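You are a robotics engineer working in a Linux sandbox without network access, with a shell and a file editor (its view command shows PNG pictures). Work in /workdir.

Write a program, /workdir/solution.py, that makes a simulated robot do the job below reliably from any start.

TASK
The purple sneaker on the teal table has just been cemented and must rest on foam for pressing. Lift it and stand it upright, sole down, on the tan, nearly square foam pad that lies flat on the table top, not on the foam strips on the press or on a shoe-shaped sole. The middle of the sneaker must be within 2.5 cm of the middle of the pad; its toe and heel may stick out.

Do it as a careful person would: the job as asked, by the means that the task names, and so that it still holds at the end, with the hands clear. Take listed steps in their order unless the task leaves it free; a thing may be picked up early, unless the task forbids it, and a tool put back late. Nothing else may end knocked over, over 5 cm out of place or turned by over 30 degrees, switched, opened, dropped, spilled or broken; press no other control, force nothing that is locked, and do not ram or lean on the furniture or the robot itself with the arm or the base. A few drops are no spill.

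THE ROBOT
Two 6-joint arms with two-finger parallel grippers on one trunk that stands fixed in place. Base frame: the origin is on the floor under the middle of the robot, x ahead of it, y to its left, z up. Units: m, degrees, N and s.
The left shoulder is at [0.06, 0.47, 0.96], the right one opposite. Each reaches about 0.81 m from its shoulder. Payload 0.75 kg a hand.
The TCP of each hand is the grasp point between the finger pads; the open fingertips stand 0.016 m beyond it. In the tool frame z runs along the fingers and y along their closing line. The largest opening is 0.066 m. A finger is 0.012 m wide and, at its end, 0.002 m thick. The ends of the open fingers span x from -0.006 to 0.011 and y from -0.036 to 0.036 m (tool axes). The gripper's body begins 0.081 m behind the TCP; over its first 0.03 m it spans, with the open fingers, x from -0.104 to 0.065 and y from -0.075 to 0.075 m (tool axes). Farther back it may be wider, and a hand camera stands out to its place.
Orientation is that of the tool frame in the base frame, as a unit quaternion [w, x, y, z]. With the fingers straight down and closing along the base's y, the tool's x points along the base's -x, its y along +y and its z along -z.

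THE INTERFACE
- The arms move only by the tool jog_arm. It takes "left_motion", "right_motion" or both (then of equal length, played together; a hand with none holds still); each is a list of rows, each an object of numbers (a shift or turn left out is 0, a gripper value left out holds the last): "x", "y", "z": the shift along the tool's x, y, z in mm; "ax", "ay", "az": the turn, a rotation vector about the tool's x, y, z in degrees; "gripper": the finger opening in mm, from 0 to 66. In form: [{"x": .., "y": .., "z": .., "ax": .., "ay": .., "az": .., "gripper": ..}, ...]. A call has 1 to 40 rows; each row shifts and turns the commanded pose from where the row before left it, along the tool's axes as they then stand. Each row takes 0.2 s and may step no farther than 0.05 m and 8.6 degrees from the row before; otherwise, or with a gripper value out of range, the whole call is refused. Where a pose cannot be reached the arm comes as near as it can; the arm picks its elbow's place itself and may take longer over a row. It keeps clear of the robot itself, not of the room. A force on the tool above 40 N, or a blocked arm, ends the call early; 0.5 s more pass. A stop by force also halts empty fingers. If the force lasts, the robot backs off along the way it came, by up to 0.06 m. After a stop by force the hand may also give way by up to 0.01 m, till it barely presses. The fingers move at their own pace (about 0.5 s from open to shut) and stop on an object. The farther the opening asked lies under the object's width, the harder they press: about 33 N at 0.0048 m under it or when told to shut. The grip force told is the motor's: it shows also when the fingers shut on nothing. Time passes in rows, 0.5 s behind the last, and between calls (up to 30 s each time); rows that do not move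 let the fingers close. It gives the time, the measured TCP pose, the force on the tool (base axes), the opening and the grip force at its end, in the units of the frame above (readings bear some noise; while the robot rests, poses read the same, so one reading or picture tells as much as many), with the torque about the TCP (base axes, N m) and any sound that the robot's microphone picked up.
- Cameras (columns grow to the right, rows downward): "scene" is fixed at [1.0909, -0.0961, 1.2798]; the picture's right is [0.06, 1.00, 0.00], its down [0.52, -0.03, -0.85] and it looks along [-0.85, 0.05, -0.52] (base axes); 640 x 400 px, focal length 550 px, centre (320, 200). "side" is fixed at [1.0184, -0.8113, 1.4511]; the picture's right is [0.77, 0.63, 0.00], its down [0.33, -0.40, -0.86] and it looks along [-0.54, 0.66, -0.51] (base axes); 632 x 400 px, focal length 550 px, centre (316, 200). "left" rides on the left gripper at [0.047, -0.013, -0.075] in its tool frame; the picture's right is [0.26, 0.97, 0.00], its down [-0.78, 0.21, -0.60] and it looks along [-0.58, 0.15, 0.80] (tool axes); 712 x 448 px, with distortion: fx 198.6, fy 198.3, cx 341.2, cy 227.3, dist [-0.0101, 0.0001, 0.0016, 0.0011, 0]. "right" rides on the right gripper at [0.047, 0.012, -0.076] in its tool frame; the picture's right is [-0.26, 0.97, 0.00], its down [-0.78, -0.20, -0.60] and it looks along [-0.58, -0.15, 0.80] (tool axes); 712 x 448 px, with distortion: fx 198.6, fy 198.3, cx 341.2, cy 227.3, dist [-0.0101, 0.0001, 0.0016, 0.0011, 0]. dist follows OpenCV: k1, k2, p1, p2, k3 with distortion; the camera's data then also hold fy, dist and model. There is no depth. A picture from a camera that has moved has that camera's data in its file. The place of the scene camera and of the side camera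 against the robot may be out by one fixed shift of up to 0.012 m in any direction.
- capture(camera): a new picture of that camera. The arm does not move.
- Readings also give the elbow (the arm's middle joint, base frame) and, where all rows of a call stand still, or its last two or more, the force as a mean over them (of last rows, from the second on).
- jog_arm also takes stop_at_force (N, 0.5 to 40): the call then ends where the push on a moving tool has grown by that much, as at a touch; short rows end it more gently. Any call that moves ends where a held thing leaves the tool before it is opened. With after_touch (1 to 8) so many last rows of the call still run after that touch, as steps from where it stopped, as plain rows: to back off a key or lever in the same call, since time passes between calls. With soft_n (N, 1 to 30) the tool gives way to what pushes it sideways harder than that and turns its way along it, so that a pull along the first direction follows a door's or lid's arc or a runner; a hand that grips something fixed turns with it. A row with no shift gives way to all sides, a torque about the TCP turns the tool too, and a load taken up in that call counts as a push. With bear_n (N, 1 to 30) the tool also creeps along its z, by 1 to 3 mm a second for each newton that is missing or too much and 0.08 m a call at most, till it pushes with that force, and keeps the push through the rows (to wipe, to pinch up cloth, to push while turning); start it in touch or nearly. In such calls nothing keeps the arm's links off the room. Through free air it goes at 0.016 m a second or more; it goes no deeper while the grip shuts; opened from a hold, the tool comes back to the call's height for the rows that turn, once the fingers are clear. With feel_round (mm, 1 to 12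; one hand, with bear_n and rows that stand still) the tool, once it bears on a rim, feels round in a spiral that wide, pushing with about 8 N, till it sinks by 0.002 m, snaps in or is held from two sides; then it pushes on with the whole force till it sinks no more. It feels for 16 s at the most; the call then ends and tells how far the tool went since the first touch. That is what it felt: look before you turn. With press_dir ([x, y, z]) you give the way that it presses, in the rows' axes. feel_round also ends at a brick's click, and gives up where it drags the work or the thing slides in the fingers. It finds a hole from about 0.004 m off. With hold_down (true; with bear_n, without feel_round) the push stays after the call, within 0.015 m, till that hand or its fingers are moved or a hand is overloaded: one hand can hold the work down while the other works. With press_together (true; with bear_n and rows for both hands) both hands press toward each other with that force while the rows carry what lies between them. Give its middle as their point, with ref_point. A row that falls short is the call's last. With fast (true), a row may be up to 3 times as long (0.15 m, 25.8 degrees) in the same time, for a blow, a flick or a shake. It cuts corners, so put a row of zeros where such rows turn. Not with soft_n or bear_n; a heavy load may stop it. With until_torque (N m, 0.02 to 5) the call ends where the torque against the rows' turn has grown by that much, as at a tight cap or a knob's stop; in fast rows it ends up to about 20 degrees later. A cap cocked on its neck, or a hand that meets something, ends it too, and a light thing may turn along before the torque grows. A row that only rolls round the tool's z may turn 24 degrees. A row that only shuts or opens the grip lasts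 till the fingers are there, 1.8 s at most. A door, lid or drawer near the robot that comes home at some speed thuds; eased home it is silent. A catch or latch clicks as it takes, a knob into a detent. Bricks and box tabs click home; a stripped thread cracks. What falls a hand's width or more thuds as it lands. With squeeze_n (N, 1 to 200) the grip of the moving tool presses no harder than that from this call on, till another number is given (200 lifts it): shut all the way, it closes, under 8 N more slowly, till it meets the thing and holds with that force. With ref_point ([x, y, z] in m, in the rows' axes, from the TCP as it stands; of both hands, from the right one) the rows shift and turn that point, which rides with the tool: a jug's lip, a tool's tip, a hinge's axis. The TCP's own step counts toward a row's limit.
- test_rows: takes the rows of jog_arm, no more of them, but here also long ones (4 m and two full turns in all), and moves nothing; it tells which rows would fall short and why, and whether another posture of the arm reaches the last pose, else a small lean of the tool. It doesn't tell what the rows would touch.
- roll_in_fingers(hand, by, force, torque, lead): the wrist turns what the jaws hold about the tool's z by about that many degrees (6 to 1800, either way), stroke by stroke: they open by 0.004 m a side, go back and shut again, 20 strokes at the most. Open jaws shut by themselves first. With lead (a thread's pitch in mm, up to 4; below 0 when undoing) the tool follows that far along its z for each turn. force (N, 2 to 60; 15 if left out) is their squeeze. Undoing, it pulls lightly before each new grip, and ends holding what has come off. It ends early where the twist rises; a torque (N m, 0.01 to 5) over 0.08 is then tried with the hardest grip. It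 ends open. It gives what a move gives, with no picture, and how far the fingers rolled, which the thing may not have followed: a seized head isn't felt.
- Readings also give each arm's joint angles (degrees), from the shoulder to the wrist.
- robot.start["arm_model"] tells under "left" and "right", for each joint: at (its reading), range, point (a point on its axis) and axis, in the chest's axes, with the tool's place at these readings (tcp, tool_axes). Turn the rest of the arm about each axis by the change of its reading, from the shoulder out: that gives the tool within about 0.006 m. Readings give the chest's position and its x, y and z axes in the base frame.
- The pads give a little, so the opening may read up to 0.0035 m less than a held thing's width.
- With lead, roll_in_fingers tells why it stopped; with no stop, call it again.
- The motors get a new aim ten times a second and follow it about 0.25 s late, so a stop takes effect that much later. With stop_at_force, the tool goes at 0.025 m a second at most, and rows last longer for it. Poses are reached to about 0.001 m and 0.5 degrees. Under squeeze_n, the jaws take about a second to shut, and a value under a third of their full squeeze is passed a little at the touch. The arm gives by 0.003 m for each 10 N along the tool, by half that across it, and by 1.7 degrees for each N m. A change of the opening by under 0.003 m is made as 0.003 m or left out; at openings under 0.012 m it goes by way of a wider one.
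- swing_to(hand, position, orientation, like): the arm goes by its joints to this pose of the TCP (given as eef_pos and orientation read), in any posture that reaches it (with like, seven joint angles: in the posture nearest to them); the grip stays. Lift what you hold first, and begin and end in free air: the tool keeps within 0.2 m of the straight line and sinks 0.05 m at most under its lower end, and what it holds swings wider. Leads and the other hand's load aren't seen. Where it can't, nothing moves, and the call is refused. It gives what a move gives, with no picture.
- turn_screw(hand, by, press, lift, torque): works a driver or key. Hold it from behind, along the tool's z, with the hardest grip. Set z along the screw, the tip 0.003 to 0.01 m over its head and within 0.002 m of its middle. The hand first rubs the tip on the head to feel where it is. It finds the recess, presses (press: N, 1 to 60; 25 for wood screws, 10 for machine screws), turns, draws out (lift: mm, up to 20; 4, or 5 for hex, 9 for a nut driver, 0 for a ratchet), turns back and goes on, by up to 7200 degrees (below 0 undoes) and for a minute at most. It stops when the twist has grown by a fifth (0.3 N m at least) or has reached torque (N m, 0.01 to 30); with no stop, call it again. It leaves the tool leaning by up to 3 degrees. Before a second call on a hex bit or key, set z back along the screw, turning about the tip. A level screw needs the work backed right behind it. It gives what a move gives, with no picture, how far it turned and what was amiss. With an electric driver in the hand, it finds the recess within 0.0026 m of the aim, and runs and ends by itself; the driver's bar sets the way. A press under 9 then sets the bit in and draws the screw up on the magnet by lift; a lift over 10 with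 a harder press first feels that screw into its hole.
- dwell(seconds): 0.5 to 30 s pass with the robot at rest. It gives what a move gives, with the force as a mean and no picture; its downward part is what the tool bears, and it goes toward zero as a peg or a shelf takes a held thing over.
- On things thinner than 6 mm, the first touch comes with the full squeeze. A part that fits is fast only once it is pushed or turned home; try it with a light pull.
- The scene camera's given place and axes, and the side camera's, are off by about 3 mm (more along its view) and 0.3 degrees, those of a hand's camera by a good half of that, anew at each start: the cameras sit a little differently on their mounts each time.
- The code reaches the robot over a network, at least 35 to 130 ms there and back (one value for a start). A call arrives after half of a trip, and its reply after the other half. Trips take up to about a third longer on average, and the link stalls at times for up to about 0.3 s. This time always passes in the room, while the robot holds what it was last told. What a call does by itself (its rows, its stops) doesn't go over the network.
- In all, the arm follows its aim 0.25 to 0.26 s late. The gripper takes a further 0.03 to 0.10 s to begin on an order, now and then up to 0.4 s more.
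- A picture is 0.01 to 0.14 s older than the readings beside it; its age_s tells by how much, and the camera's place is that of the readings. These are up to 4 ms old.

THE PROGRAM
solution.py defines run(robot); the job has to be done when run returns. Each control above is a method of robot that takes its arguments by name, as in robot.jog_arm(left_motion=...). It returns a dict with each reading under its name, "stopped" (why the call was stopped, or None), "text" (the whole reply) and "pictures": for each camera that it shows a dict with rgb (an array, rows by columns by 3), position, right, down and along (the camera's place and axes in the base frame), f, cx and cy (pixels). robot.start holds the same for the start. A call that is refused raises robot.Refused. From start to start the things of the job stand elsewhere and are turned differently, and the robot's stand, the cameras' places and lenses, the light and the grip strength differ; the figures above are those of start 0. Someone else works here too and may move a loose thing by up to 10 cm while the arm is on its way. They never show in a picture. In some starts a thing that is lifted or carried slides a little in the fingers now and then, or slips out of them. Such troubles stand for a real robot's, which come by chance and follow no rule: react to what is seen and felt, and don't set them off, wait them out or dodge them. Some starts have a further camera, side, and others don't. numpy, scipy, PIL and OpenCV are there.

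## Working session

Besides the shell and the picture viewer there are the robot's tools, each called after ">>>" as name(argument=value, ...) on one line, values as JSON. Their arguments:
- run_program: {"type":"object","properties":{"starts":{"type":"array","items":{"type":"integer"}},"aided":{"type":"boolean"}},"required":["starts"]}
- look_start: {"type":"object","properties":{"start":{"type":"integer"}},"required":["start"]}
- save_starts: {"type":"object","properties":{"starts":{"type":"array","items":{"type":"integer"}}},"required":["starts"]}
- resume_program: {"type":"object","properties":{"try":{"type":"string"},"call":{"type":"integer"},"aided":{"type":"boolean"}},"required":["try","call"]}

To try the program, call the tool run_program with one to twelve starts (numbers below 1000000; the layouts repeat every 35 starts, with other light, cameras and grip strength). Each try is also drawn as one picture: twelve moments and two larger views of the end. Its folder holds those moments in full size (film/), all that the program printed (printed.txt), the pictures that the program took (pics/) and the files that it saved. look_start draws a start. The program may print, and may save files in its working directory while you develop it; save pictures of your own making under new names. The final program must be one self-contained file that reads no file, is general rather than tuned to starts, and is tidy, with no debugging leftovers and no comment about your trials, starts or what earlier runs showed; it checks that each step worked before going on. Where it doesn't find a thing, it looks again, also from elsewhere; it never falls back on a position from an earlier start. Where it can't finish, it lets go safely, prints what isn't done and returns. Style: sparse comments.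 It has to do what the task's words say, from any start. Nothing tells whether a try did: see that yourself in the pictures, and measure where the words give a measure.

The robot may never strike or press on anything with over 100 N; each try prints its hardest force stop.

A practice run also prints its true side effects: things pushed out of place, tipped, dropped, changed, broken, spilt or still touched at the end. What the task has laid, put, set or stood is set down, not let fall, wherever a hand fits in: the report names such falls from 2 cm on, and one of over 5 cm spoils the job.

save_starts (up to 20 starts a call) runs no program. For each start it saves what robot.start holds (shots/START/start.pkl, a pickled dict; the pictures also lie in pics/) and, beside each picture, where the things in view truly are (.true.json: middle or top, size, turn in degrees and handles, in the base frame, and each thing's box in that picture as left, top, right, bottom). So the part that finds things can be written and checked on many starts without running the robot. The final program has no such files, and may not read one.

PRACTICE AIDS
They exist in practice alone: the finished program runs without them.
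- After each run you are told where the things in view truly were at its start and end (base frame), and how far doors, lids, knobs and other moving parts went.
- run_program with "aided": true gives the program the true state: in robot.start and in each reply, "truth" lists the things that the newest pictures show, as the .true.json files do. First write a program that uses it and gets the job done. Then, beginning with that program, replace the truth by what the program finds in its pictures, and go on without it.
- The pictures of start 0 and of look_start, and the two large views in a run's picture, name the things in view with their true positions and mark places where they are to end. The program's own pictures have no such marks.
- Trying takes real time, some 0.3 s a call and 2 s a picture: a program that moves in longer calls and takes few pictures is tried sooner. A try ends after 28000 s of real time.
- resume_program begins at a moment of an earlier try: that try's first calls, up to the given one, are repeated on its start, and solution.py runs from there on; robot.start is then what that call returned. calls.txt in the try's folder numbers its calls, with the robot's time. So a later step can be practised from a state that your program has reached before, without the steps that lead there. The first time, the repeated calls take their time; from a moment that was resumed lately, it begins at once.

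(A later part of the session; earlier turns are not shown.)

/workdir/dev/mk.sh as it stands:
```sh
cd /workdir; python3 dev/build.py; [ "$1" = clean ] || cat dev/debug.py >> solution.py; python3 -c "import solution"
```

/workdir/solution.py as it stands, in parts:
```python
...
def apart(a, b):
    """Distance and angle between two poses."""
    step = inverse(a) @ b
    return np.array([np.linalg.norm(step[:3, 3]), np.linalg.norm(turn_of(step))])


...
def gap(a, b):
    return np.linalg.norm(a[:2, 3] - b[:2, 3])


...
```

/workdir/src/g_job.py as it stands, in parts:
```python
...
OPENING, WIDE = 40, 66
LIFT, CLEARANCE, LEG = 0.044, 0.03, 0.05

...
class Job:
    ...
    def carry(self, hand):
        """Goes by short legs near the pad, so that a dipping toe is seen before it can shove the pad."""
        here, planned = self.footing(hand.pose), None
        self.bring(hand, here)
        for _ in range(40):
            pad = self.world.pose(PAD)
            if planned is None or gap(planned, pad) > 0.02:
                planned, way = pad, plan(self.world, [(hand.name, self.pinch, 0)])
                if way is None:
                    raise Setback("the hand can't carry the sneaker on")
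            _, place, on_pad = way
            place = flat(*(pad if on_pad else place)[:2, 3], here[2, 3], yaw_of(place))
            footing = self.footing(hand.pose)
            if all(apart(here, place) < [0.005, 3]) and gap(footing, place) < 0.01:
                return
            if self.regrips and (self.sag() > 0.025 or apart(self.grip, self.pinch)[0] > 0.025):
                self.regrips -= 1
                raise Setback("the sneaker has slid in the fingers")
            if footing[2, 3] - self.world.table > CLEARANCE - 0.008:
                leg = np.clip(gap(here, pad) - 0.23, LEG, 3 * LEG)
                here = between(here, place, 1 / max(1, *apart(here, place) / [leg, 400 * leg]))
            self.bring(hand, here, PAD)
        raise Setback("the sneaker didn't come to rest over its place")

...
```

```bash
cd /workdir; grep "^HELD\|^Try\|^PLAN\|^SET\|^LOOK\|fuse\|swing" runs/020_start102/debug.txt | cut -c1-170 | sed -n 20,140p
```

```text
     swing to [ 300.  108. 1025.] err [ 3.6  0.3 -2.6] 0.7deg
     fuse pad True {'scene': 0.78, 'left': 0.64, 'side': 0.65} 
     fuse sneaker True {'scene': 0.61, 'left': 0.63, 'side': 0.63} 
     fuse sneaker True {'scene': 0.61, 'left': 0.62, 'side': 0.65} 
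LOOK held [True, True] | pad [304.2 214.2 714.9] yaw 153.5 tilt 0.7 | sneaker [ 300.7 -192.   762.9] yaw 94.3 tilt 2.2
HELD 4 right grip [-34.   28.   50.1] toe down -0.4 roll -2.2 sag 1 low 46 w 0.0047 23.1
PLAN right wall 0.028 turned False lean 11 -> [400.  60.] yaw 49 final False cost 0.0
     swing to [ 354.  247. 1025.] err [-2.7 -0.  -1.2] 1.1deg
     fuse pad True {'scene': 0.62, 'left': 0.79, 'side': 0.48} 
     fuse sneaker True {'scene': 0.75, 'left': 0.57, 'side': 0.72} 
     fuse sneaker True {'scene': 0.76, 'left': 0.59, 'side': 0.71} 
LOOK held [True, True] | pad [304.5 213.7 715. ] yaw 153.5 tilt 0.7 | sneaker [355.2 -55.1 756.9] yaw 69.6 tilt 2.2
HELD 5 right grip [-35.8  28.   49.1] toe down 1.2 roll -1.8 sag -1 low 41 w 0.0047 22.9
     swing to [ 373.  293. 1025.] err [-0.  -0.2  0.3] 0.5deg
     fuse pad True {'scene': 0.5, 'left': 0.9, 'side': 0.54} 
     fuse sneaker True {'scene': 0.8, 'left': 0.71, 'side': 0.71} 
     fuse sneaker True {'scene': 0.78, 'left': 0.72, 'side': 0.7} 
LOOK held [True, True] | pad [304.6 213.6 715.3] yaw 153.5 tilt 0.7 | sneaker [374.4  -9.2 759.8] yaw 61.2 tilt 2.0
HELD 6 right grip [-36.   28.   49.5] toe down 0.2 roll -2.0 sag -0 low 44 w 0.0047 23.0
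     swing to [ 392.  340. 1025.] err [ 0.6 -0.4  1.3] 0.6deg
     fuse pad True {'scene': 0.25, 'left': 0.96, 'side': 0.45} 
     fuse sneaker True {'scene': 0.78, 'left': 0.71, 'side': 0.66} 
     fuse sneaker True {'scene': 0.78, 'left': 0.72, 'side': 0.67} 
LOOK held [True, True] | pad [304.8 213.3 715.4] yaw 153.5 tilt 0.7 | sneaker [395.2  38.1 757.2] yaw 52.3 tilt 1.5
HELD 7 right grip [-37.   28.   49.2] toe down 0.7 roll -1.3 sag -1 low 42 w 0.0044 22.4
     fuse pad True {'left': 0.96, 'side': 0.41} 
     fuse sneaker True {'scene': 0.77, 'left': 0.72, 'side': 0.63} 
     fuse sneaker True {'scene': 0.77, 'left': 0.72, 'side': 0.62} 
LOOK held [True, True] | pad [304.8 213.3 715.5] yaw 153.5 tilt 0.6 | sneaker [400.8  59.6 760. ] yaw 49.4 tilt 2.0
HELD 8 right grip [-37.5  28.   48.2] toe down 0.8 roll -1.8 sag -1 low 45 w 0.0044 23.3
SET DOWN grip [-37.5  28.   48.2]
     fuse pad True {'scene': 0.45, 'left': 0.96, 'side': 0.26} 
     fuse sneaker True {'scene': 0.77, 'left': 0.67, 'side': 0.62} 
     fuse sneaker True {'scene': 0.78, 'left': 0.64, 'side': 0.62} 
LOOK held [True, True] | pad [304.9 213.2 715.5] yaw 153.6 tilt 0.6 | sneaker [401.4  62.6 718.7] yaw 50.4 tilt 1.8
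HELD 9 right grip [-37.7  28.   46.6] toe down 1.0 roll 1.4 sag 1 low 4 w 0.0047 22.7
     fuse pad True {'scene': 0.51, 'right': 0.48, 'left': 0.91, 'side': 0.32} 
     fuse sneaker True {'scene': 0.92, 'right': 0.95, 'left': 0.79, 'side': 0.99} RESET
LOOK [True, True] | pad [304.  212.4 715.3] yaw 153.7 tilt 0.7 | sneaker [401.8  61.1 716.1] yaw 52.5 tilt 0.4
PLAN left wall 0.028 turned True lean 4 -> [304.  212.4] yaw 83 final True cost 1.1
     swing to [ 402. -239. 1026.] err [-4.5 -1.9  0.8] 1.0deg
     swing to [361.  35. 918.] err [ 0.9  1.8 -4.3] 1.3deg
     fuse pad True {'scene': 0.54, 'right': 0.57, 'left': 0.31, 'side': 0.41} 
     fuse sneaker True {'scene': 0.92, 'right': 0.88, 'left': 0.89, 'side': 0.98} 
LOOK [True, True] | pad [304.7 211.2 715.5] yaw 153.8 tilt 0.7 | sneaker [402.   61.1 716.3] yaw 52.5 tilt 0.5
     fuse pad True {'scene': 0.52, 'left': 0.27, 'side': 0.44} RESET
     fuse sneaker True {'scene': 0.82, 'right': 0.66, 'left': 0.86, 'side': 0.8} 
LOOK [True, True] | pad [304.8 210.4 716.1] yaw 153.6 tilt 0.2 | sneaker [401.8  60.9 716.3] yaw 52.4 tilt 0.6
     fuse pad True {'scene': 0.45, 'side': 0.35} 
     fuse sneaker True {'scene': 0.76, 'right': 0.66, 'side': 0.56} 
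     fuse sneaker True {'scene': 0.76, 'right': 0.67, 'side': 0.55} 
LOOK held [True, True] | pad [304.7 210.3 716. ] yaw 153.7 tilt 0.3 | sneaker [400.2  63.1 716.3] yaw 54.5 tilt 2.3
HELD 13 left grip [-46.2  28.   49.5] toe down 0.1 roll 2.3 sag -1 low 1 w 0.0049 22.9
     fuse pad True {'scene': 0.31, 'side': 0.59} 
     fuse sneaker True {'scene': 0.75, 'right': 0.67, 'side': 0.56} 
     fuse sneaker True {'scene': 0.75, 'right': 0.68, 'side': 0.57} 
LOOK held [True, True] | pad [304.9 210.3 716. ] yaw 153.7 tilt 0.3 | sneaker [399.   64.1 757.3] yaw 56.4 tilt 1.9
HELD 14 left grip [-45.3  28.   49.4] toe down 1.2 roll 1.5 sag 1 low 42 w 0.0044 23.1
PLAN left wall 0.028 turned True lean 4 -> [304.9 210.3] yaw 86 final True cost 0.0
     fuse sneaker True {'scene': 0.75, 'right': 0.65, 'side': 0.56} 
     fuse sneaker True {'scene': 0.75, 'right': 0.67, 'side': 0.58} 
LOOK held [False, True] | pad [304.9 210.3 716. ] yaw 153.7 tilt 0.3 | sneaker [373.  103.8 761.4] yaw 64.3 tilt 2.6
HELD 15 left grip [-45.3  28.   48.9] toe down 1.9 roll 1.8 sag 1 low 46 w 0.0044 23.1
     swing to [ 467. -241. 1095.] err [1.6 0.2 0.1] 0.4deg
     fuse sneaker True {'scene': 0.56, 'right': 0.99, 'side': 0.57} 
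     fuse sneaker True {'scene': 0.55, 'right': 0.99, 'side': 0.58} 
LOOK held [False, True] | pad [304.9 210.3 716. ] yaw 153.7 tilt 0.3 | sneaker [372.9 105.  760.2] yaw 64.6 tilt 3.4
HELD 16 left grip [-46.9  28.   49.7] toe down 2.7 roll 2.0 sag 3 low 43 w 0.0044 23.0
     swing to [ 368. -301. 1095.] err [-2.   1.   0.2] 0.6deg
     fuse sneaker True {'scene': 0.75, 'right': 0.63, 'side': 0.57} 
     fuse sneaker True {'scene': 0.74, 'right': 0.63, 'side': 0.53} 
LOOK held [False, True] | pad [304.9 210.3 716. ] yaw 153.7 tilt 0.3 | sneaker [372.7 103.7 760.7] yaw 64.3 tilt 3.1
HELD 17 left grip [-45.8  28.   49.5] toe down 2.7 roll 1.6 sag 3 low 44 w 0.0044 23.3
     swing to [ 346. -223. 1026.] err [ 3.  -2.2 -3.6] 0.7deg
     fuse sneaker True {'scene': 0.61, 'right': 0.4, 'side': 0.61} 
     fuse sneaker True {'scene': 0.61, 'right': 0.41, 'side': 0.62} 
LOOK held [False, True] | pad [304.9 210.3 716. ] yaw 153.7 tilt 0.3 | sneaker [345.6 146.1 760.4] yaw 72.9 tilt 3.6
HELD 18 left grip [-45.9  28.   48. ] toe down 3.3 roll 1.3 sag 5 low 42 w 0.0044 23.0
     swing to [ 419. -225. 1092.] err [-1.   0.3  2.5] 0.5deg
     fuse sneaker True {'scene': 0.55, 'right': 0.75, 'side': 0.62} 
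     fuse sneaker True {'scene': 0.56, 'right': 0.69, 'side': 0.63} 
LOOK held [False, True] | pad [304.9 210.3 716. ] yaw 153.7 tilt 0.3 | sneaker [345.  147.  760.4] yaw 73.1 tilt 3.6
HELD 19 left grip [-45.6  28.   47.5] toe down 3.4 roll 1.4 sag 5 low 42 w 0.0044 23.3
     swing to [ 318. -285. 1095.] err [-1.2 -0.6  1.5] 0.8deg
     fuse sneaker True {'scene': 0.61, 'right': 0.43, 'side': 0.63} 
     fuse sneaker True {'scene': 0.59, 'right': 0.45, 'side': 0.62} 
LOOK held [False, True] | pad [304.9 210.3 716. ] yaw 153.7 tilt 0.3 | sneaker [345.4 145.3 760.5] yaw 72.0 tilt 1.2
HELD 20 left grip [-42.5  28.   49.6] toe down 0.6 roll 1.0 sag -1 low 46 w 0.0044 22.8
     swing to [ 319. -186. 1026.] err [ 0.6 -0.9 -3.5] 0.9deg
     fuse pad True {'scene': 0.43, 'right': 0.36, 'side': 0.29} 
     fuse sneaker True {'scene': 0.67, 'right': 0.39, 'side': 0.71} 
     fuse sneaker True {'scene': 0.67, 'right': 0.38, 'side': 0.71} 
LOOK held [True, True] | pad [304.7 211.2 716. ] yaw 153.4 tilt 0.3 | sneaker [318.4 189.4 758.2] yaw 82.2 tilt 3.8
HELD 21 left grip [-46.3  28.   50.3] toe down 3.4 roll 1.7 sag 5 low 40 w 0.0044 23.3
     fuse pad True {'scene': 0.5, 'right': 0.44, 'side': 0.31} 
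     fuse sneaker True {'scene': 0.57, 'right': 0.4, 'side': 0.55} 
     fuse sneaker True {'scene': 0.57, 'right': 0.43, 'side': 0.55} 
LOOK held [True, True] | pad [304.8 211.6 715.9] yaw 153.5 tilt 0.4 | sneaker [303.5 211.4 757.5] yaw 86.4 tilt 3.2
HELD 22 left grip [-46.2  28.   49.4] toe down 3.0 roll 1.1 sag 5 low 40 w 0.0044 23.0
SET DOWN grip [-46.2  28.   49.4]
     fuse pad True {'scene': 0.43, 'right': 0.42, 'side': 0.29} 
     fuse sneaker True {'scene': 0.61, 'right': 0.39, 'side': 0.64} 
     fuse sneaker True {'scene': 0.63, 'right': 0.41, 'side': 0.66} 
LOOK held [True, True] | pad [304.8 211.6 715.7] yaw 153.5 tilt 0.4 | sneaker [301.9 209.8 726.3] yaw 86.0 tilt 2.5
HELD 23 left grip [-46.5  28.   48.9] toe down 0.2 roll 2.5 sag -0 low 13 w 0.0047 23.4
     swing to [ 330.  270. 1040.] err [-2.8  1.4  0. ] 0.8deg
     swing to [ 330. -270. 1040.] err [-2.9 -1.3  7.3] 0.9deg
     fuse pad True {'scene': 0.4, 'right': 0.42, 'side': 0.27} 
     fuse sneaker True {'scene': 0.78, 'right': 0.62, 'left': 0.74, 'side': 0.74} RESET
LOOK [True, True] | pad [304.5 211.8 716. ] yaw 153.5 tilt 0.4 | sneaker [304.6 209.8 728.9] yaw 86.5 tilt 1.0
```

```bash
cd /workdir; python3 - <<'E'
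def sub(f,a,b):
    s=open(f).read(); assert s.count(a)==1,(f,a,s.count(a)); open(f,'w').write(s.replace(a,b))
sub('src/g_job.py','''apart(self.grip, self.pinch)[0] > 0.025)''','''apart(self.grip, self.pinch)[0] > 0.018)''')
sub('src/g_job.py','''LIFT, CLEARANCE, LEG = 0.044, 0.03, 0.05''','''LIFT, CLEARANCE, LEG = 0.044, 0.03, 0.04''')
sub('src/g_job.py','''leg = np.clip(gap(here, pad) - 0.23, LEG, 3 * LEG)''','''leg = np.clip(gap(here, pad) - 0.23, LEG, 0.15)''')
E
bash dev/mk.sh clean; wc solution.py; python3 -m pyflakes solution.py 2>&1 | head; python3 -m pycodestyle --max-line-length=120 solution.py 2>&1 | head; sed -n 88,135p solution.py; grep -n "#" solution.py | grep -v -- "-----"; sed -n '/^class Job/,$p' solution.py
```

```text
  985  5692 46895 solution.py
python3.13: No module named pyflakes
python3.13: No module named pycodestyle

def ramp(value, zero, one):
    return np.clip((value - zero) / (one - zero), 0, 1)


# ---------------------------------------------------------------- shapes

# Cross-sections of the sneaker from heel to toe, in mm from the middle of its footprint: x at
# the sole and at the top, z of sole and top, middle and half width of the sole, middle of the
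# top, and the upper's half width at 50, 85 and 100 % of its height.
SECTIONS = np.array([
    [-135, -127, 2, 95, 0, 6, 0, 4, 4, 2],
    [-128, -122, 0, 97, 0, 21, 0, 14, 14, 12],
    [-117, -113, 0, 95, -1, 33, 0, 26, 26, 23],
    [-97, -95, 1, 84, 0, 39, -1, 36, 33, 31],
    [-65, -65, 1, 76, -1, 40, -2, 37, 35, 34],
    [-34, -35, 2, 86, -4, 39, -4, 36, 33, 32],
    [-7, -8, 2, 96, -4, 41, -4, 35, 27, 19],
    [17, 14, 2, 90, -2, 47, -2, 40, 26, 14],
    [49, 42, 2, 70, 0, 52, 0, 39, 26, 11],
    [74, 73, 2, 59, 1, 51, 2, 38, 24, 11],
    [101, 102, 4, 51, 3, 42, 4, 31, 19, 9],
    [121, 121, 7, 43, 5, 28, 5, 19, 12, 6],
    [132, 130, 8, 35, 6, 14, 4, 9, 5, 3],
    [135, 135, 8, 29, 6, 4, 3, 4, 1, 1],
])
SOLE_HEIGHT = 22
COLLAR_WALLS = (0.028, -0.033)
PAD_OUTLINE = np.array([(-89, 102), (-26, 104), (87, 100), (88, -92), (62, -101), (30, -104), (-89, -100)]) / 1000
PAD_HEIGHT = 0.012
CELL = 0.01
GRID = np.dstack(np.meshgrid(np.arange(0.1, 0.9, CELL), np.arange(-0.75, 0.75, CELL), indexing="ij"))
YAWS = np.arange(0, 360, 10)


def sneaker_rings(sections):
    count = len(sections)
    rows = PchipInterpolator(np.arange(count), sections)(np.linspace(0, count - 1, 3 * count - 2))
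    x0, x1, z0, z1, mid0, half0, mid1, half1, half2, half3 = rows.T[:, :, None]
    rise = np.array([0, 0, 0, 0.25, 0.5, 0.68, 0.85, 1, 1])
    half = np.hstack([half0 / 3, half0, half0, (half0 + half1) / 2, half1, (half1 + half2) / 2,
                      half2, half3, half3 / 3])
    z = z0 + SOLE_HEIGHT * (np.arange(9) > 1) + rise * (z1 - z0 - SOLE_HEIGHT)
    x, mid = x0 + rise * (x1 - x0), mid0 + rise * (mid1 - mid0)
    return np.hstack([np.dstack([x, mid + half, z]), np.dstack([x, mid - half, z])[:, ::-1]]) / 1000


def pad_rings(outline):
95:# Cross-sections of the sneaker from heel to toe, in mm from the middle of its footprint: x at
96:# the sole and at the top, z of sole and top, middle and half width of the sole, middle of the
97:# top, and the upper's half width at 50, 85 and 100 % of its height.
166:        # Each edge: its two ends and its two faces.
191:# The sneaker is soft: while a wall is pinched, it narrows towards that wall.
309:        # Beyond the table's edge, only the dark upper stands out against the floor.
353:# With a straighter elbow, the joints' friction reads as a hard push on the tool.
403:# Standard deviations in m and degrees. Arms: a shift and the joints' zero errors.
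404:# Cameras and things: a shift and a turn.
660:    # A stop on the way costs a second pinch and the carry from there to the pad.
674:# Degrees by which friction keeps each joint behind its aim, moving down and up in angle.
806:            # Between the pads the wall can slide and turn, but not roll.
856:        # A pinch that has been tried is less likely to be chosen again.
870:            # The sneaker is righted on its way over the table, as soon as the arm's reach allows.
class Job:
    def __init__(self, robot):
        self.robot, self.readings = robot, dict(robot.start)
        self.cameras = list(robot.start["pictures"])
        self.arms = {name: Arm(robot.start, name) for name in HANDS}
        self.hands = {name: Hand(self, name) for name in HANDS}
        self.world = World(self.arms, self.cameras)
        self.pinches, self.pinch, self.grip = list(pinches()), None, None
        self.placed, self.regrips = False, 5

    def other(self, hand):
        return next(other for other in self.hands.values() if other is not hand)

    def look(self, holder=None):
        """Takes all pictures, but for that of the hand that holds the sneaker."""
        views = []
        for camera in self.cameras:
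            hand = self.hands.get(camera)
            if hand is None or hand is not holder:
                picture = self.robot.capture(camera=camera)["pictures"][camera]
                views.append(View(camera, picture, hand and hand.joints))
        if holder is None:
            return self.world.observe(views)
        seen = self.world.observe(views, (holder.pose, self.grip))
        if seen[SNEAKER]:
            # Between the pads the wall can slide and turn, but not roll.
            grip = inverse(self.world.pose(SNEAKER)) @ holder.pose
            turn = turn_of(grip @ inverse(self.pinch)) * [0, 1, 1]
            self.grip = frame((grip[0, 3], self.pinch[1, 3], grip[2, 3]), rot(turn) @ self.pinch[:3, :3])
        return seen

    def survey(self):
        """Tells whether sneaker and pad were both found from one of the lookouts."""
        for x, y, z in 2 * LOOKOUTS:
            for hand in sorted(self.hands.values(), key=lambda hand: hand.side * hand.pose[1, 3]):
                hand.look_from(x, hand.side * y, z)
            if all(self.look().values()):
                return True
            self.world = World(self.arms, self.cameras)
        return False

    def offset(self):
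        """How far the sneaker is from the pad's middle; infinite unless it stands flat on the pad."""
        sneaker, pad = self.world.pose(SNEAKER), self.world.pose(PAD)
        upright = tilt_of(sneaker) < 8 and abs(sneaker[2, 3] - pad[2, 3] - PAD_HEIGHT) < 0.012
        return gap(sneaker, pad) if upright else np.inf

    def approach(self):
        """Brings a hand over the collar, and follows the sneaker if it is moved meanwhile."""
        for _ in range(4):
            planned = self.world.pose(SNEAKER)
            entries = [entry(self.arms[name], planned, pinch) for name, pinch, _ in self.pinches]
            way = plan(self.world, [(name, pinch, cost + extra)
                                    for (name, pinch, cost), (_, extra) in zip(self.pinches, entries)])
            if way is None:
                raise Setback("no arm can bring the sneaker to the pad")
            choice, end, _ = way
            hand, grip = self.hands[self.pinches[choice][0]], entries[choice][0]
            self.other(hand).watch(planned, end, hand.pose)
            hand.swing(backed(planned @ grip, HOVER))
            for height in (HOVER, 0.075):
                hand.settle(backed(self.world.pose(SNEAKER) @ grip, height), 0.008)
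                if not self.look()[SNEAKER]:
                    raise Setback("the sneaker wasn't seen under the hand")
                if any(apart(planned, self.world.pose(SNEAKER)) > [0.025, 12]):
                    hand.let_go()
                    break
            else:
                return choice, grip, end
        raise Setback("the sneaker didn't stay in one place")

    def pick(self, choice, grip, end):
        name, self.pinch, cost = self.pinches[choice]
        hand, start = self.hands[name], self.world.pose(SNEAKER)
        goal, lean = start @ grip, inverse(self.pinch) @ grip
        # A pinch that has been tried is less likely to be chosen again.
        self.pinches[choice] = (name, self.pinch, cost + 0.5)
        hand.grip(OPENING + round(tilt_of(lean) / 2))
        hand.settle(backed(goal, 0.07), 0.006)
        hand.feel(goal)
        if apart(hand.pose, goal)[0] > 0.015:
            raise Setback("the fingers met something on their way into the collar")
        hand.settle(goal, 0.005)
        self.grip, self.placed = inverse(start) @ hand.pose @ inverse(lean), False
        hand.grip(0)
        if not (hand.holding and self.inspect(hand)) or apart(self.grip, self.pinch)[0] > 0.022:
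            hand.grip(OPENING)
            raise Setback("the fingers missed their place on the collar")
        if tilt_of(lean) > 1:
            # The sneaker is righted on its way over the table, as soon as the arm's reach allows.
            shares = np.linspace(0, 1, 21)
            tools = np.array([between(start, end, share) for share in shares]) @ self.pinch
            upright = tools[np.argmin(strain(hand.arm, tools) + 40 * shares * gap(start, end))]
            hand.slide(raised(hand.pose, CLEARANCE))
            hand.settle(raised(upright, LIFT), 0.008)
        return hand

    def inspect(self, holder, *wanted):
        """Looks for the held sneaker and the other shapes, if need be also from elsewhere."""
        watcher = self.other(holder)
        for shift in ((0.07, 0, 0.07), (-0.1, 0.06 * watcher.side, 0), None):
            seen = self.look(holder)
            if all(seen[shape] for shape in (SNEAKER, *wanted)) or not holder.holding or shift is None:
                return holder.holding and seen[SNEAKER]
            watcher.look_from(*(watcher.pose[:3, 3] + shift))

    def tool_for(self, place):
        """The tool's pose that has the sneaker stand at the place, wherever the fingers now hold it."""
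        twist = turn_of(self.grip @ inverse(self.pinch)) * UP
        return place @ frame(self.grip[:3, 3], rot(twist) @ self.pinch[:3, :3])

    def footing(self, tool):
        """Where the held sneaker would come to stand, but at the height of its lowest point."""
        held = tool @ inverse(self.grip)
        lowest = SNEAKER.points[np.argmin(carried(held, SNEAKER.points)[:, 2])]
        return flat(*carried(held, lowest), yaw_of(held)) @ frame(-lowest * [1, 1, 0])

    def sag(self):
        return -self.footing(self.tool_for(np.eye(4)))[2, 3]

    def bring(self, hand, place, *wanted):
        """Holds the sneaker over the place, clear of table and pad, and sees how it hangs."""
        tool = self.tool_for(place)
        height = self.world.table + max(LIFT - self.sag(), CLEARANCE)
        goal = frame(np.r_[place[:2, 3], height] - self.footing(tool)[:3, 3]) @ tool
        self.other(hand).watch(place, hand.pose)
        hand.slide(goal)
        if hand.holding:
            hand.settle(goal, 0.005)
        if not (hand.holding and self.inspect(hand, *wanted)):
            raise Setback("the held sneaker wasn't seen" if hand.holding else "the sneaker slipped out of the fingers")

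    def carry(self, hand):
        """Goes by short legs near the pad, so that a dipping toe is seen before it can shove the pad."""
        here, planned = self.footing(hand.pose), None
        self.bring(hand, here)
        for _ in range(40):
            pad = self.world.pose(PAD)
            if planned is None or gap(planned, pad) > 0.02:
                planned, way = pad, plan(self.world, [(hand.name, self.pinch, 0)])
                if way is None:
                    raise Setback("the hand can't carry the sneaker on")
            _, place, on_pad = way
            place = flat(*(pad if on_pad else place)[:2, 3], here[2, 3], yaw_of(place))
            footing = self.footing(hand.pose)
            if all(apart(here, place) < [0.005, 3]) and gap(footing, place) < 0.01:
                return
            if self.regrips and (self.sag() > 0.025 or apart(self.grip, self.pinch)[0] > 0.018):
                self.regrips -= 1
                raise Setback("the sneaker has slid in the fingers")
            if footing[2, 3] - self.world.table > CLEARANCE - 0.008:
                leg = np.clip(gap(here, pad) - 0.23, LEG, 0.15)
                here = between(here, place, 1 / max(1, *apart(here, place) / [leg, 400 * leg]))
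            self.bring(hand, here, PAD)
        raise Setback("the sneaker didn't come to rest over its place")

    def set_down(self, hand):
        """Lowers the sneaker where it is, so that its sole doesn't scuff, till it is seen to stand."""
        for _ in range(3):
            place = self.footing(hand.pose)
            drop = place[2, 3] - self.world.table - PAD_HEIGHT * (overlap(place[None], self.world.pose(PAD), 0)[0] > 0)
            place = raised(place, -drop)
            if drop > 0.008 and self.sag() > 0.015:
                hand.feel(raised(hand.pose, -drop))
            hand.feel(raised(self.tool_for(place), -0.003))
            if not (hand.holding and self.look(hand)[SNEAKER]) or self.world.pose(SNEAKER)[2, 3] < place[2, 3] + 0.007:
                break
        self.placed = hand.holding
        self.world.expect_lying(SNEAKER, self.world.pose(SNEAKER))

    def release(self):
        """Sets down what a hand holds, and lifts both hands clear."""
        for hand in self.hands.values():
            if hand.holding and self.grip is not None:
                self.set_down(hand)
            hand.let_go()

    def finish(self):
        """Gives what is left undone, or None."""
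        trouble, lost = "it ended too far from the middle", True
        for attempt in range(16):
            try:
                if (lost or self.offset() < 0.03 or not all(self.look().values())) and not self.survey():
                    return "sneaker and pad weren't both found"
                lost = False
                if self.placed and self.offset() < (0.014 if attempt < 8 else 0.02):
                    return None
                self.carry(self.pick(*self.approach()))
            except (Setback, self.robot.Refused) as setback:
                trouble, lost = str(setback), True
                print("Trying again:", trouble)
            self.release()
        return trouble


def run(robot):
    job = Job(robot)
    try:
        trouble = job.finish()
    except robot.Refused as refusal:
        trouble = f"a hand couldn't be taken clear ({refusal})"
    if trouble:
        print("Not done: the sneaker doesn't stand on the middle of the pad;", trouble)
    else:
        print(f"Done: the sneaker stands on the pad, {job.offset() * 1000:.0f} mm from its middle.")
```

>>> run_program(starts=[105,106,107,108,109,110,111,112,113,114,115,116])

```text
start 105: the program ran to its end; ended at 92 s after 78 calls; force stops 0; side effects: none; picture: runs/021_start105/film.png
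truly, at the start (base frame, m): freshly cemented purple sneaker middle [0.52, -0.165, 0.759], turned 135.0 degrees; foam pad middle [0.307, 0.114, 0.716], turned 86.0 degrees; sponge middle [0.583, 0.265, 0.726]; hammer middle [0.675, 0.053, 0.724], turned -47.0 degrees; black rubber sole middle [0.483, 0.427, 0.714], turned -45.0 degrees
truly, at the end (base frame, m): freshly cemented purple sneaker middle [0.314, 0.115, 0.771], turned 111.0 degrees; foam pad middle [0.307, 0.114, 0.716], turned 86.0 degrees; black rubber sole middle [0.483, 0.427, 0.714], turned -45.0 degrees; sponge middle [0.583, 0.265, 0.726]; tin lid middle [0.269, 0.552, 0.76], turned -55.0 degrees; cement tin middle [0.269, 0.552, 0.736], turned -55.0 degrees; brown soleless shoe middle [0.552, 0.51, 0.75], turned -44.0 degrees
truly, parts that move: small spray bottle trigger turns from 0 (shut) to 20 (open) degrees: -0 at the start, -0 to -0 on the way, -0 at the end; rear press beam turns from 0 (shut) to 122 (open) degrees: 122 at the start, 122 to 122 on the way, 122 at the end
Done: the sneaker stands on the pad, 7 mm from its middle.

start 106: the program ran to its end; ended at 268 s after 247 calls; force stops 0; side effects: none; picture: runs/021_start106/film.png
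truly, at the start (base frame, m): freshly cemented purple sneaker middle [0.282, -0.037, 0.759], turned 90.0 degrees; foam pad middle [0.449, 0.258, 0.716], turned -93.0 degrees; tin lid middle [0.58, 0.5, 0.76], turned -100.0 degrees; cement tin middle [0.58, 0.5, 0.736], turned -100.0 degrees; hammer middle [0.515, -0.14, 0.724], turned -92.0 degrees; sponge middle [0.6, 0.075, 0.726]; black rubber sole middle [0.644, 0.26, 0.714], turned -90.0 degrees; nail brush middle [0.515, 0.605, 0.727], turned 170.0 degrees; index card middle [0.608, -0.1, 0.711], turned -90.0 degrees; rubber stamp middle [0.605, -0.235, 0.749], turned -180.0 degrees; sanding block middle [0.625, 0.605, 0.723], turned 90.0 degrees
truly, at the end (base frame, m): freshly cemented purple sneaker middle [0.445, 0.259, 0.771], turned 104.0 degrees; foam pad middle [0.447, 0.259, 0.716], turned -93.0 degrees; small spray bottle trigger middle [0.525, -0.471, 0.89], turned to -0.0 degrees (shut 0.0, open 20.0); hammer middle [0.515, -0.14, 0.724], turned -92.0 degrees; ink pad middle [0.54, -0.355, 0.718], turned -90.0 degrees; small spray bottle middle [0.535, -0.5, 0.822], turned -70.0 degrees; rubber stamp middle [0.605, -0.235, 0.749], turned -180.0 degrees; tin lid middle [0.58, 0.5, 0.76], turned -100.0 degrees; black rubber sole middle [0.644, 0.26, 0.714], turned -90.0 degrees; sponge middle [0.6, 0.075, 0.726]
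truly, parts that move: small spray bottle trigger turns from 0 (shut) to 20 (open) degrees: -0 at the start, -0 to -0 on the way, -0 at the end
Trying again: the sneaker has slid in the fingers
Trying again: the sneaker has slid in the fingers
Trying again: the sneaker has slid in the fingers
Done: the sneaker stands on the pad, 2 mm from its middle.

start 107: the simulator could not run this start; take another

start 108: the program ran to its end; ended at 180 s after 159 calls; force stops 0; side effects: none; picture: runs/021_start108/film.png
truly, at the start (base frame, m): freshly cemented purple sneaker middle [0.282, -0.228, 0.759], turned 90.0 degrees; foam pad middle [0.325, 0.299, 0.716], turned 151.0 degrees; hammer middle [0.515, -0.14, 0.724], turned -92.0 degrees; index card middle [0.608, -0.1, 0.711], turned -90.0 degrees; rubber stamp middle [0.605, -0.235, 0.749], turned -180.0 degrees; sponge middle [0.6, 0.075, 0.726]; ink pad middle [0.54, -0.355, 0.718], turned -90.0 degrees; small spray bottle trigger middle [0.525, -0.471, 0.89], turned to -0.0 degrees (shut 0.0, open 20.0); black rubber sole middle [0.644, 0.26, 0.714], turned -90.0 degrees; tin lid middle [0.58, 0.5, 0.76], turned -100.0 degrees; cement tin middle [0.58, 0.5, 0.736], turned -100.0 degrees; plastic cup middle [0.685, -0.385, 0.77], turned 90.0 degrees; small spray bottle middle [0.535, -0.5, 0.822], turned -70.0 degrees
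truly, at the end (base frame, m): freshly cemented purple sneaker middle [0.32, 0.307, 0.771], turned 79.0 degrees; foam pad middle [0.323, 0.299, 0.716], turned 149.0 degrees; small spray bottle trigger middle [0.525, -0.471, 0.89], turned to -0.0 degrees (shut 0.0, open 20.0); hammer middle [0.515, -0.14, 0.724], turned -92.0 degrees; ink pad middle [0.54, -0.355, 0.718], turned -90.0 degrees; small spray bottle middle [0.535, -0.5, 0.822], turned -70.0 degrees; rubber stamp middle [0.605, -0.235, 0.749], turned -180.0 degrees; tin lid middle [0.58, 0.5, 0.76], turned -100.0 degrees; black rubber sole middle [0.644, 0.26, 0.714], turned -90.0 degrees
truly, parts that move: small spray bottle trigger turns from 0 (shut) to 20 (open) degrees: -0 at the start, -0 to -0 on the way, -0 at the end
Trying again: the sneaker has slid in the fingers
Done: the sneaker stands on the pad, 7 mm from its middle.

start 109: the program ran to its end; ended at 201 s after 155 calls; force stops 0; side effects: none; picture: runs/021_start109/film.png
truly, at the start (base frame, m): freshly cemented purple sneaker middle [0.274, -0.277, 0.759], turned 90.0 degrees; foam pad middle [0.294, 0.149, 0.716], turned -16.0 degrees; hammer middle [0.465, -0.19, 0.724], turned -92.0 degrees; rubber stamp middle [0.555, -0.285, 0.749], turned -180.0 degrees; ink pad middle [0.49, -0.405, 0.718], turned -90.0 degrees; index card middle [0.558, -0.15, 0.711], turned -90.0 degrees; sponge middle [0.55, 0.025, 0.726]; small spray bottle middle [0.485, -0.55, 0.822], turned -70.0 degrees; plastic cup middle [0.635, -0.435, 0.77], turned 90.0 degrees; black rubber sole middle [0.594, 0.21, 0.714], turned -90.0 degrees; lid middle [0.615, -0.58, 0.776], turned 90.0 degrees; plastic cup middle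 [0.75, -0.435, 0.77], turned 90.0 degrees
truly, at the end (base frame, m): freshly cemented purple sneaker middle [0.3, 0.147, 0.771], turned 91.0 degrees; foam pad middle [0.294, 0.149, 0.716], turned -16.0 degrees; small spray bottle trigger middle [0.475, -0.521, 0.89], turned to -0.0 degrees (shut 0.0, open 20.0); hammer middle [0.465, -0.19, 0.724], turned -92.0 degrees; rubber stamp middle [0.555, -0.285, 0.749], turned -180.0 degrees; ink pad middle [0.49, -0.405, 0.718], turned -90.0 degrees; tin lid middle [0.53, 0.45, 0.76], turned -100.0 degrees; cement tin middle [0.53, 0.45, 0.736], turned -100.0 degrees; small spray bottle middle [0.485, -0.55, 0.822], turned -70.0 degrees; index card middle [0.558, -0.15, 0.711], turned -90.0 degrees; black rubber sole middle [0.594, 0.21, 0.714], turned -90.0 degrees; nail brush middle [0.465, 0.555, 0.727], turned 170.0 degrees; plastic cup middle [0.635, -0.435, 0.77], turned 90.0 degrees
truly, parts that move: small spray bottle trigger turns from 0 (shut) to 20 (open) degrees: -0 at the start, -0 to -0 on the way, -0 at the end
Trying again: the sneaker has slid in the fingers
Trying again: the sneaker has slid in the fingers
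Done: the sneaker stands on the pad, 8 mm from its middle.

start 110: the program ran to its end; ended at 205 s after 171 calls; force stops 0; side effects: none; picture: runs/021_start110/film.png
truly, at the start (base frame, m): freshly cemented purple sneaker middle [0.235, -0.283, 0.759], turned 90.0 degrees; foam pad middle [0.301, 0.112, 0.716], turned -164.0 degrees; sponge middle [0.55, -0.025, 0.726]; hammer middle [0.465, -0.24, 0.724], turned -92.0 degrees; black rubber sole middle [0.594, 0.16, 0.714], turned -90.0 degrees; small spray bottle trigger middle [0.475, -0.571, 0.89], turned to -0.0 degrees (shut 0.0, open 20.0); index card middle [0.558, -0.2, 0.711], turned -90.0 degrees; rubber stamp middle [0.555, -0.335, 0.749], turned -180.0 degrees; ink pad middle [0.49, -0.455, 0.718], turned -90.0 degrees; brown soleless shoe middle [0.701, 0.17, 0.75], turned -89.0 degrees; small spray bottle middle [0.485, -0.6, 0.822], turned -70.0 degrees; plastic cup middle [0.635, -0.485, 0.77], turned 90.0 degrees; tin lid middle [0.53, 0.4, 0.76], turned -100.0 degrees; cement tin middle [0.53, 0.4, 0.736], turned -100.0 degrees
truly, at the end (base frame, m): freshly cemented purple sneaker middle [0.304, 0.114, 0.771], turned 92.0 degrees; foam pad middle [0.304, 0.114, 0.716], turned -163.0 degrees; hammer middle [0.465, -0.24, 0.724], turned -92.0 degrees; tin lid middle [0.53, 0.4, 0.76], turned -100.0 degrees; small spray bottle trigger middle [0.475, -0.571, 0.89], turned to -0.0 degrees (shut 0.0, open 20.0); rubber stamp middle [0.555, -0.335, 0.749], turned -180.0 degrees; cement tin middle [0.53, 0.4, 0.736], turned -100.0 degrees; ink pad middle [0.49, -0.455, 0.718], turned -90.0 degrees; index card middle [0.558, -0.2, 0.711], turned -90.0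 degrees; nail brush middle [0.465, 0.505, 0.727], turned 170.0 degrees; black rubber sole middle [0.594, 0.16, 0.714], turned -90.0 degrees; small spray bottle middle [0.485, -0.6, 0.822], turned -70.0 degrees
truly, parts that move: small spray bottle trigger turns from 0 (shut) to 20 (open) degrees: -0 at the start, -0 to -0 on the way, -0 at the end
Trying again: the sneaker has slid in the fingers
Done: the sneaker stands on the pad, 2 mm from its middle.

start 111: the program ran to its end; ended at 144 s after 135 calls; force stops 0; side effects: none; picture: runs/021_start111/film.png
truly, at the start (base frame, m): freshly cemented purple sneaker middle [0.38, -0.211, 0.759], turned 90.0 degrees; foam pad middle [0.424, 0.216, 0.716], turned 109.0 degrees; black rubber sole middle [0.644, 0.16, 0.714], turned -90.0 degrees; tin lid middle [0.58, 0.4, 0.76], turned -100.0 degrees; sponge middle [0.6, -0.025, 0.726]; cement tin middle [0.58, 0.4, 0.736], turned -100.0 degrees; hammer middle [0.515, -0.24, 0.724], turned -92.0 degrees; index card middle [0.608, -0.2, 0.711], turned -90.0 degrees; nail brush middle [0.515, 0.505, 0.727], turned 170.0 degrees; brown soleless shoe middle [0.751, 0.17, 0.75], turned -89.0 degrees; rubber stamp middle [0.605, -0.335, 0.749], turned -180.0 degrees
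truly, at the end (base frame, m): freshly cemented purple sneaker middle [0.422, 0.215, 0.771], turned 100.0 degrees; foam pad middle [0.424, 0.216, 0.716], turned 109.0 degrees; hammer middle [0.515, -0.24, 0.724], turned -92.0 degrees; small spray bottle trigger middle [0.525, -0.571, 0.89], turned to -0.0 degrees (shut 0.0, open 20.0); tin lid middle [0.58, 0.4, 0.76], turned -100.0 degrees; rubber stamp middle [0.605, -0.335, 0.749], turned -180.0 degrees; cement tin middle [0.58, 0.4, 0.736], turned -100.0 degrees; ink pad middle [0.54, -0.455, 0.718], turned -90.0 degrees; nail brush middle [0.515, 0.505, 0.727], turned 170.0 degrees; index card middle [0.608, -0.2, 0.711], turned -90.0 degrees
truly, parts that move: small spray bottle trigger turns from 0 (shut) to 20 (open) degrees: -0 at the start, -0 to -0 on the way, -0 at the end
Done: the sneaker stands on the pad, 2 mm from its middle.

start 112: the program ran to its end; ended at 101 s after 93 calls; force stops 0; side effects: none; picture: runs/021_start112/film.png
truly, at the start (base frame, m): freshly cemented purple sneaker middle [0.264, -0.245, 0.759], turned 90.0 degrees; foam pad middle [0.368, 0.134, 0.716], turned 125.0 degrees; hammer middle [0.515, -0.24, 0.724], turned -92.0 degrees; rubber stamp middle [0.605, -0.335, 0.749], turned -180.0 degrees; small spray bottle trigger middle [0.525, -0.571, 0.89], turned to -0.0 degrees (shut 0.0, open 20.0); ink pad middle [0.54, -0.455, 0.718], turned -90.0 degrees; index card middle [0.608, -0.2, 0.711], turned -90.0 degrees; plastic cup middle [0.685, -0.485, 0.77], turned 90.0 degrees; small spray bottle middle [0.535, -0.6, 0.822], turned -70.0 degrees; sponge middle [0.6, -0.025, 0.726]; black rubber sole middle [0.644, 0.16, 0.714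], turned -90.0 degrees; lid middle [0.665, -0.63, 0.776], turned 90.0 degrees; plastic cup middle [0.8, -0.485, 0.77], turned 90.0 degrees
truly, at the end (base frame, m): freshly cemented purple sneaker middle [0.373, 0.133, 0.771], turned 53.0 degrees; foam pad middle [0.368, 0.134, 0.716], turned 125.0 degrees; hammer middle [0.515, -0.24, 0.724], turned -92.0 degrees; small spray bottle trigger middle [0.525, -0.571, 0.89], turned to -0.0 degrees (shut 0.0, open 20.0); tin lid middle [0.58, 0.4, 0.76], turned -100.0 degrees; rubber stamp middle [0.605, -0.335, 0.749], turned -180.0 degrees; ink pad middle [0.54, -0.455, 0.718], turned -90.0 degrees; cement tin middle [0.58, 0.4, 0.736], turned -100.0 degrees; index card middle [0.608, -0.2, 0.711], turned -90.0 degrees; nail brush middle [0.515, 0.505, 0.727], turned 170.0 degrees
truly, parts that move: small spray bottle trigger turns from 0 (shut) to 20 (open) degrees: -0 at the start, -0 to -0 on the way, -0 at the end
Done: the sneaker stands on the pad, 6 mm from its middle.

start 113: the program ran to its end; ended at 127 s after 114 calls; force stops 0; side effects: none; picture: runs/021_start113/film.png
truly, at the start (base frame, m): freshly cemented purple sneaker middle [0.381, -0.152, 0.759], turned 90.0 degrees; foam pad middle [0.346, 0.228, 0.716], turned 34.0 degrees; tin lid middle [0.58, 0.45, 0.76], turned -100.0 degrees; hammer middle [0.515, -0.19, 0.724], turned -92.0 degrees; sponge middle [0.6, 0.025, 0.726]; black rubber sole middle [0.644, 0.21, 0.714], turned -90.0 degrees; cement tin middle [0.58, 0.45, 0.736], turned -100.0 degrees; index card middle [0.608, -0.15, 0.711], turned -90.0 degrees; rubber stamp middle [0.605, -0.285, 0.749], turned -180.0 degrees; nail brush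 middle [0.515, 0.555, 0.727], turned 170.0 degrees; brown soleless shoe middle [0.751, 0.22, 0.75], turned -89.0 degrees
truly, at the end (base frame, m): freshly cemented purple sneaker middle [0.345, 0.228, 0.771], turned 66.0 degrees; foam pad middle [0.346, 0.228, 0.716], turned 33.0 degrees; small spray bottle trigger middle [0.525, -0.521, 0.89], turned to -0.0 degrees (shut 0.0, open 20.0); hammer middle [0.515, -0.19, 0.724], turned -92.0 degrees; ink pad middle [0.54, -0.405, 0.718], turned -90.0 degrees; rubber stamp middle [0.605, -0.285, 0.749], turned -180.0 degrees; tin lid middle [0.58, 0.45, 0.76], turned -100.0 degrees; small spray bottle middle [0.535, -0.55, 0.822], turned -70.0 degrees; cement tin middle [0.58, 0.45, 0.736], turned -100.0 degrees; index card middle [0.608, -0.15, 0.711], turned -90.0 degrees
truly, parts that move: small spray bottle trigger turns from 0 (shut) to 20 (open) degrees: -0 at the start, -0 to -0 on the way, -0 at the end
Done: the sneaker stands on the pad, 1 mm from its middle.

start 114: the program ran to its end; ended at 81 s after 79 calls; force stops 0; side effects: none; picture: runs/021_start114/film.png
truly, at the start (base frame, m): freshly cemented purple sneaker middle [0.325, -0.245, 0.759], turned 90.0 degrees; foam pad middle [0.262, 0.087, 0.716], turned -68.0 degrees; small spray bottle trigger middle [0.475, -0.521, 0.89], turned to -0.0 degrees (shut 0.0, open 20.0); hammer middle [0.465, -0.19, 0.724], turned -92.0 degrees; ink pad middle [0.49, -0.405, 0.718], turned -90.0 degrees; rubber stamp middle [0.555, -0.285, 0.749], turned -180.0 degrees; sponge middle [0.55, 0.025, 0.726]; small spray bottle middle [0.485, -0.55, 0.822], turned -70.0 degrees; plastic cup middle [0.635, -0.435, 0.77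], turned 90.0 degrees; index card middle [0.558, -0.15, 0.711], turned -90.0 degrees; black rubber sole middle [0.594, 0.21, 0.714], turned -90.0 degrees; lid middle [0.615, -0.58, 0.776], turned 90.0 degrees
truly, at the end (base frame, m): freshly cemented purple sneaker middle [0.257, 0.09, 0.771], turned 93.0 degrees; foam pad middle [0.262, 0.087, 0.716], turned -68.0 degrees; small spray bottle trigger middle [0.475, -0.521, 0.89], turned to -0.0 degrees (shut 0.0, open 20.0); hammer middle [0.465, -0.19, 0.724], turned -92.0 degrees; rubber stamp middle [0.555, -0.285, 0.749], turned -180.0 degrees; tin lid middle [0.53, 0.45, 0.76], turned -100.0 degrees; ink pad middle [0.49, -0.405, 0.718], turned -90.0 degrees; cement tin middle [0.53, 0.45, 0.736], turned -100.0 degrees; small spray bottle middle [0.485, -0.55, 0.822], turned -70.0 degrees; black rubber sole middle [0.594, 0.21, 0.714], turned -90.0 degrees; index card middle [0.558, -0.15, 0.711], turned -90.0 degrees; nail brush middle [0.465, 0.555, 0.727], turned 170.0 degrees; plastic cup middle [0.635, -0.435, 0.77], turned 90.0 degrees; sponge middle [0.55, 0.025, 0.726]
truly, parts that move: small spray bottle trigger turns from 0 (shut) to 20 (open) degrees: -0 at the start, -0 to -0 on the way, -0 at the end
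Done: the sneaker stands on the pad, 7 mm from its middle.

start 115: the program ran to its end; ended at 84 s after 76 calls; force stops 0; side effects: none; picture: runs/021_start115/film.png
truly, at the start (base frame, m): freshly cemented purple sneaker middle [0.287, -0.263, 0.759], turned 90.0 degrees; foam pad middle [0.36, 0.099, 0.716], turned -92.0 degrees; small spray bottle trigger middle [0.525, -0.521, 0.89], turned to -0.0 degrees (shut 0.0, open 20.0); sponge middle [0.6, 0.025, 0.726]; hammer middle [0.515, -0.19, 0.724], turned -92.0 degrees; ink pad middle [0.54, -0.405, 0.718], turned -90.0 degrees; small spray bottle middle [0.535, -0.55, 0.822], turned -70.0 degrees; rubber stamp middle [0.605, -0.285, 0.749], turned -180.0 degrees; plastic cup middle [0.685, -0.435, 0.77], turned 90.0 degrees; black rubber sole middle [0.644, 0.21, 0.714], turned -90.0 degrees; index card middle [0.608, -0.15, 0.711], turned -90.0 degrees; lid middle [0.54, -0.72, 0.903], turned -90.0 degrees; lid middle [0.665, -0.58, 0.776], turned 90.0 degrees; tub middle [0.665, -0.58, 0.744], turned 90.0 degrees; brown soleless shoe middle [0.751, 0.22, 0.75], turned -89.0 degrees; drinking water bottle middle [0.54, -0.72, 0.809], turned -90.0 degrees
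truly, at the end (base frame, m): freshly cemented purple sneaker middle [0.356, 0.097, 0.771], turned 96.0 degrees; foam pad middle [0.36, 0.099, 0.716], turned -92.0 degrees; small spray bottle trigger middle [0.525, -0.521, 0.89], turned to -0.0 degrees (shut 0.0, open 20.0); hammer middle [0.515, -0.19, 0.724], turned -92.0 degrees; ink pad middle [0.54, -0.405, 0.718], turned -90.0 degrees; rubber stamp middle [0.605, -0.285, 0.749], turned -180.0 degrees; tin lid middle [0.58, 0.45, 0.76], turned -100.0 degrees; small spray bottle middle [0.535, -0.55, 0.822], turned -70.0 degrees; cement tin middle [0.58, 0.45, 0.736], turned -100.0 degrees
truly, parts that move: small spray bottle trigger turns from 0 (shut) to 20 (open) degrees: -0 at the start, -0 to -0 on the way, -0 at the end
Done: the sneaker stands on the pad, 4 mm from its middle.

start 116: the program ran to its end; ended at 85 s after 75 calls; force stops 0; side effects: none; picture: runs/021_start116/film.png
truly, at the start (base frame, m): freshly cemented purple sneaker middle [0.3, -0.149, 0.759], turned 90.0 degrees; foam pad middle [0.28, 0.183, 0.716], turned 111.0 degrees; hammer middle [0.465, -0.19, 0.724], turned -92.0 degrees; rubber stamp middle [0.555, -0.285, 0.749], turned -180.0 degrees; index card middle [0.558, -0.15, 0.711], turned -90.0 degrees; ink pad middle [0.49, -0.405, 0.718], turned -90.0 degrees; small spray bottle trigger middle [0.475, -0.521, 0.89], turned to -0.0 degrees (shut 0.0, open 20.0); sponge middle [0.55, 0.025, 0.726]; plastic cup middle [0.635, -0.435, 0.77], turned 90.0 degrees; black rubber sole middle [0.594, 0.21, 0.714], turned -90.0 degrees; small spray bottle middle [0.485, -0.55, 0.822], turned -70.0 degrees; cement tin middle [0.53, 0.45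, 0.736], turned -100.0 degrees; brown soleless shoe middle [0.701, 0.22, 0.75], turned -89.0 degrees; plastic cup middle [0.75, -0.435, 0.77], turned 90.0 degrees
truly, at the end (base frame, m): freshly cemented purple sneaker middle [0.281, 0.182, 0.771], turned 63.0 degrees; foam pad middle [0.281, 0.183, 0.716], turned 111.0 degrees; small spray bottle trigger middle [0.475, -0.521, 0.89], turned to -0.0 degrees (shut 0.0, open 20.0); hammer middle [0.465, -0.19, 0.724], turned -92.0 degrees; rubber stamp middle [0.555, -0.285, 0.749], turned -180.0 degrees; ink pad middle [0.49, -0.405, 0.718], turned -90.0 degrees; tin lid middle [0.53, 0.45, 0.76], turned -100.0 degrees; cement tin middle [0.53, 0.45, 0.736], turned -100.0 degrees; small spray bottle middle [0.485, -0.55, 0.822], turned -70.0 degrees; index card middle [0.558, -0.15, 0.711], turned -90.0 degrees; black rubber sole middle [0.594, 0.21, 0.714], turned -90.0 degrees; nail brush middle [0.465, 0.555, 0.727], turned 170.0 degrees; plastic cup middle [0.635, -0.435, 0.77], turned 90.0 degrees; sponge middle [0.55, 0.025, 0.726]
truly, parts that move: small spray bottle trigger turns from 0 (shut) to 20 (open) degrees: -0 at the start, -0 to -0 on the way, -0 at the end
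Done: the sneaker stands on the pad, 4 mm from its middle.
```

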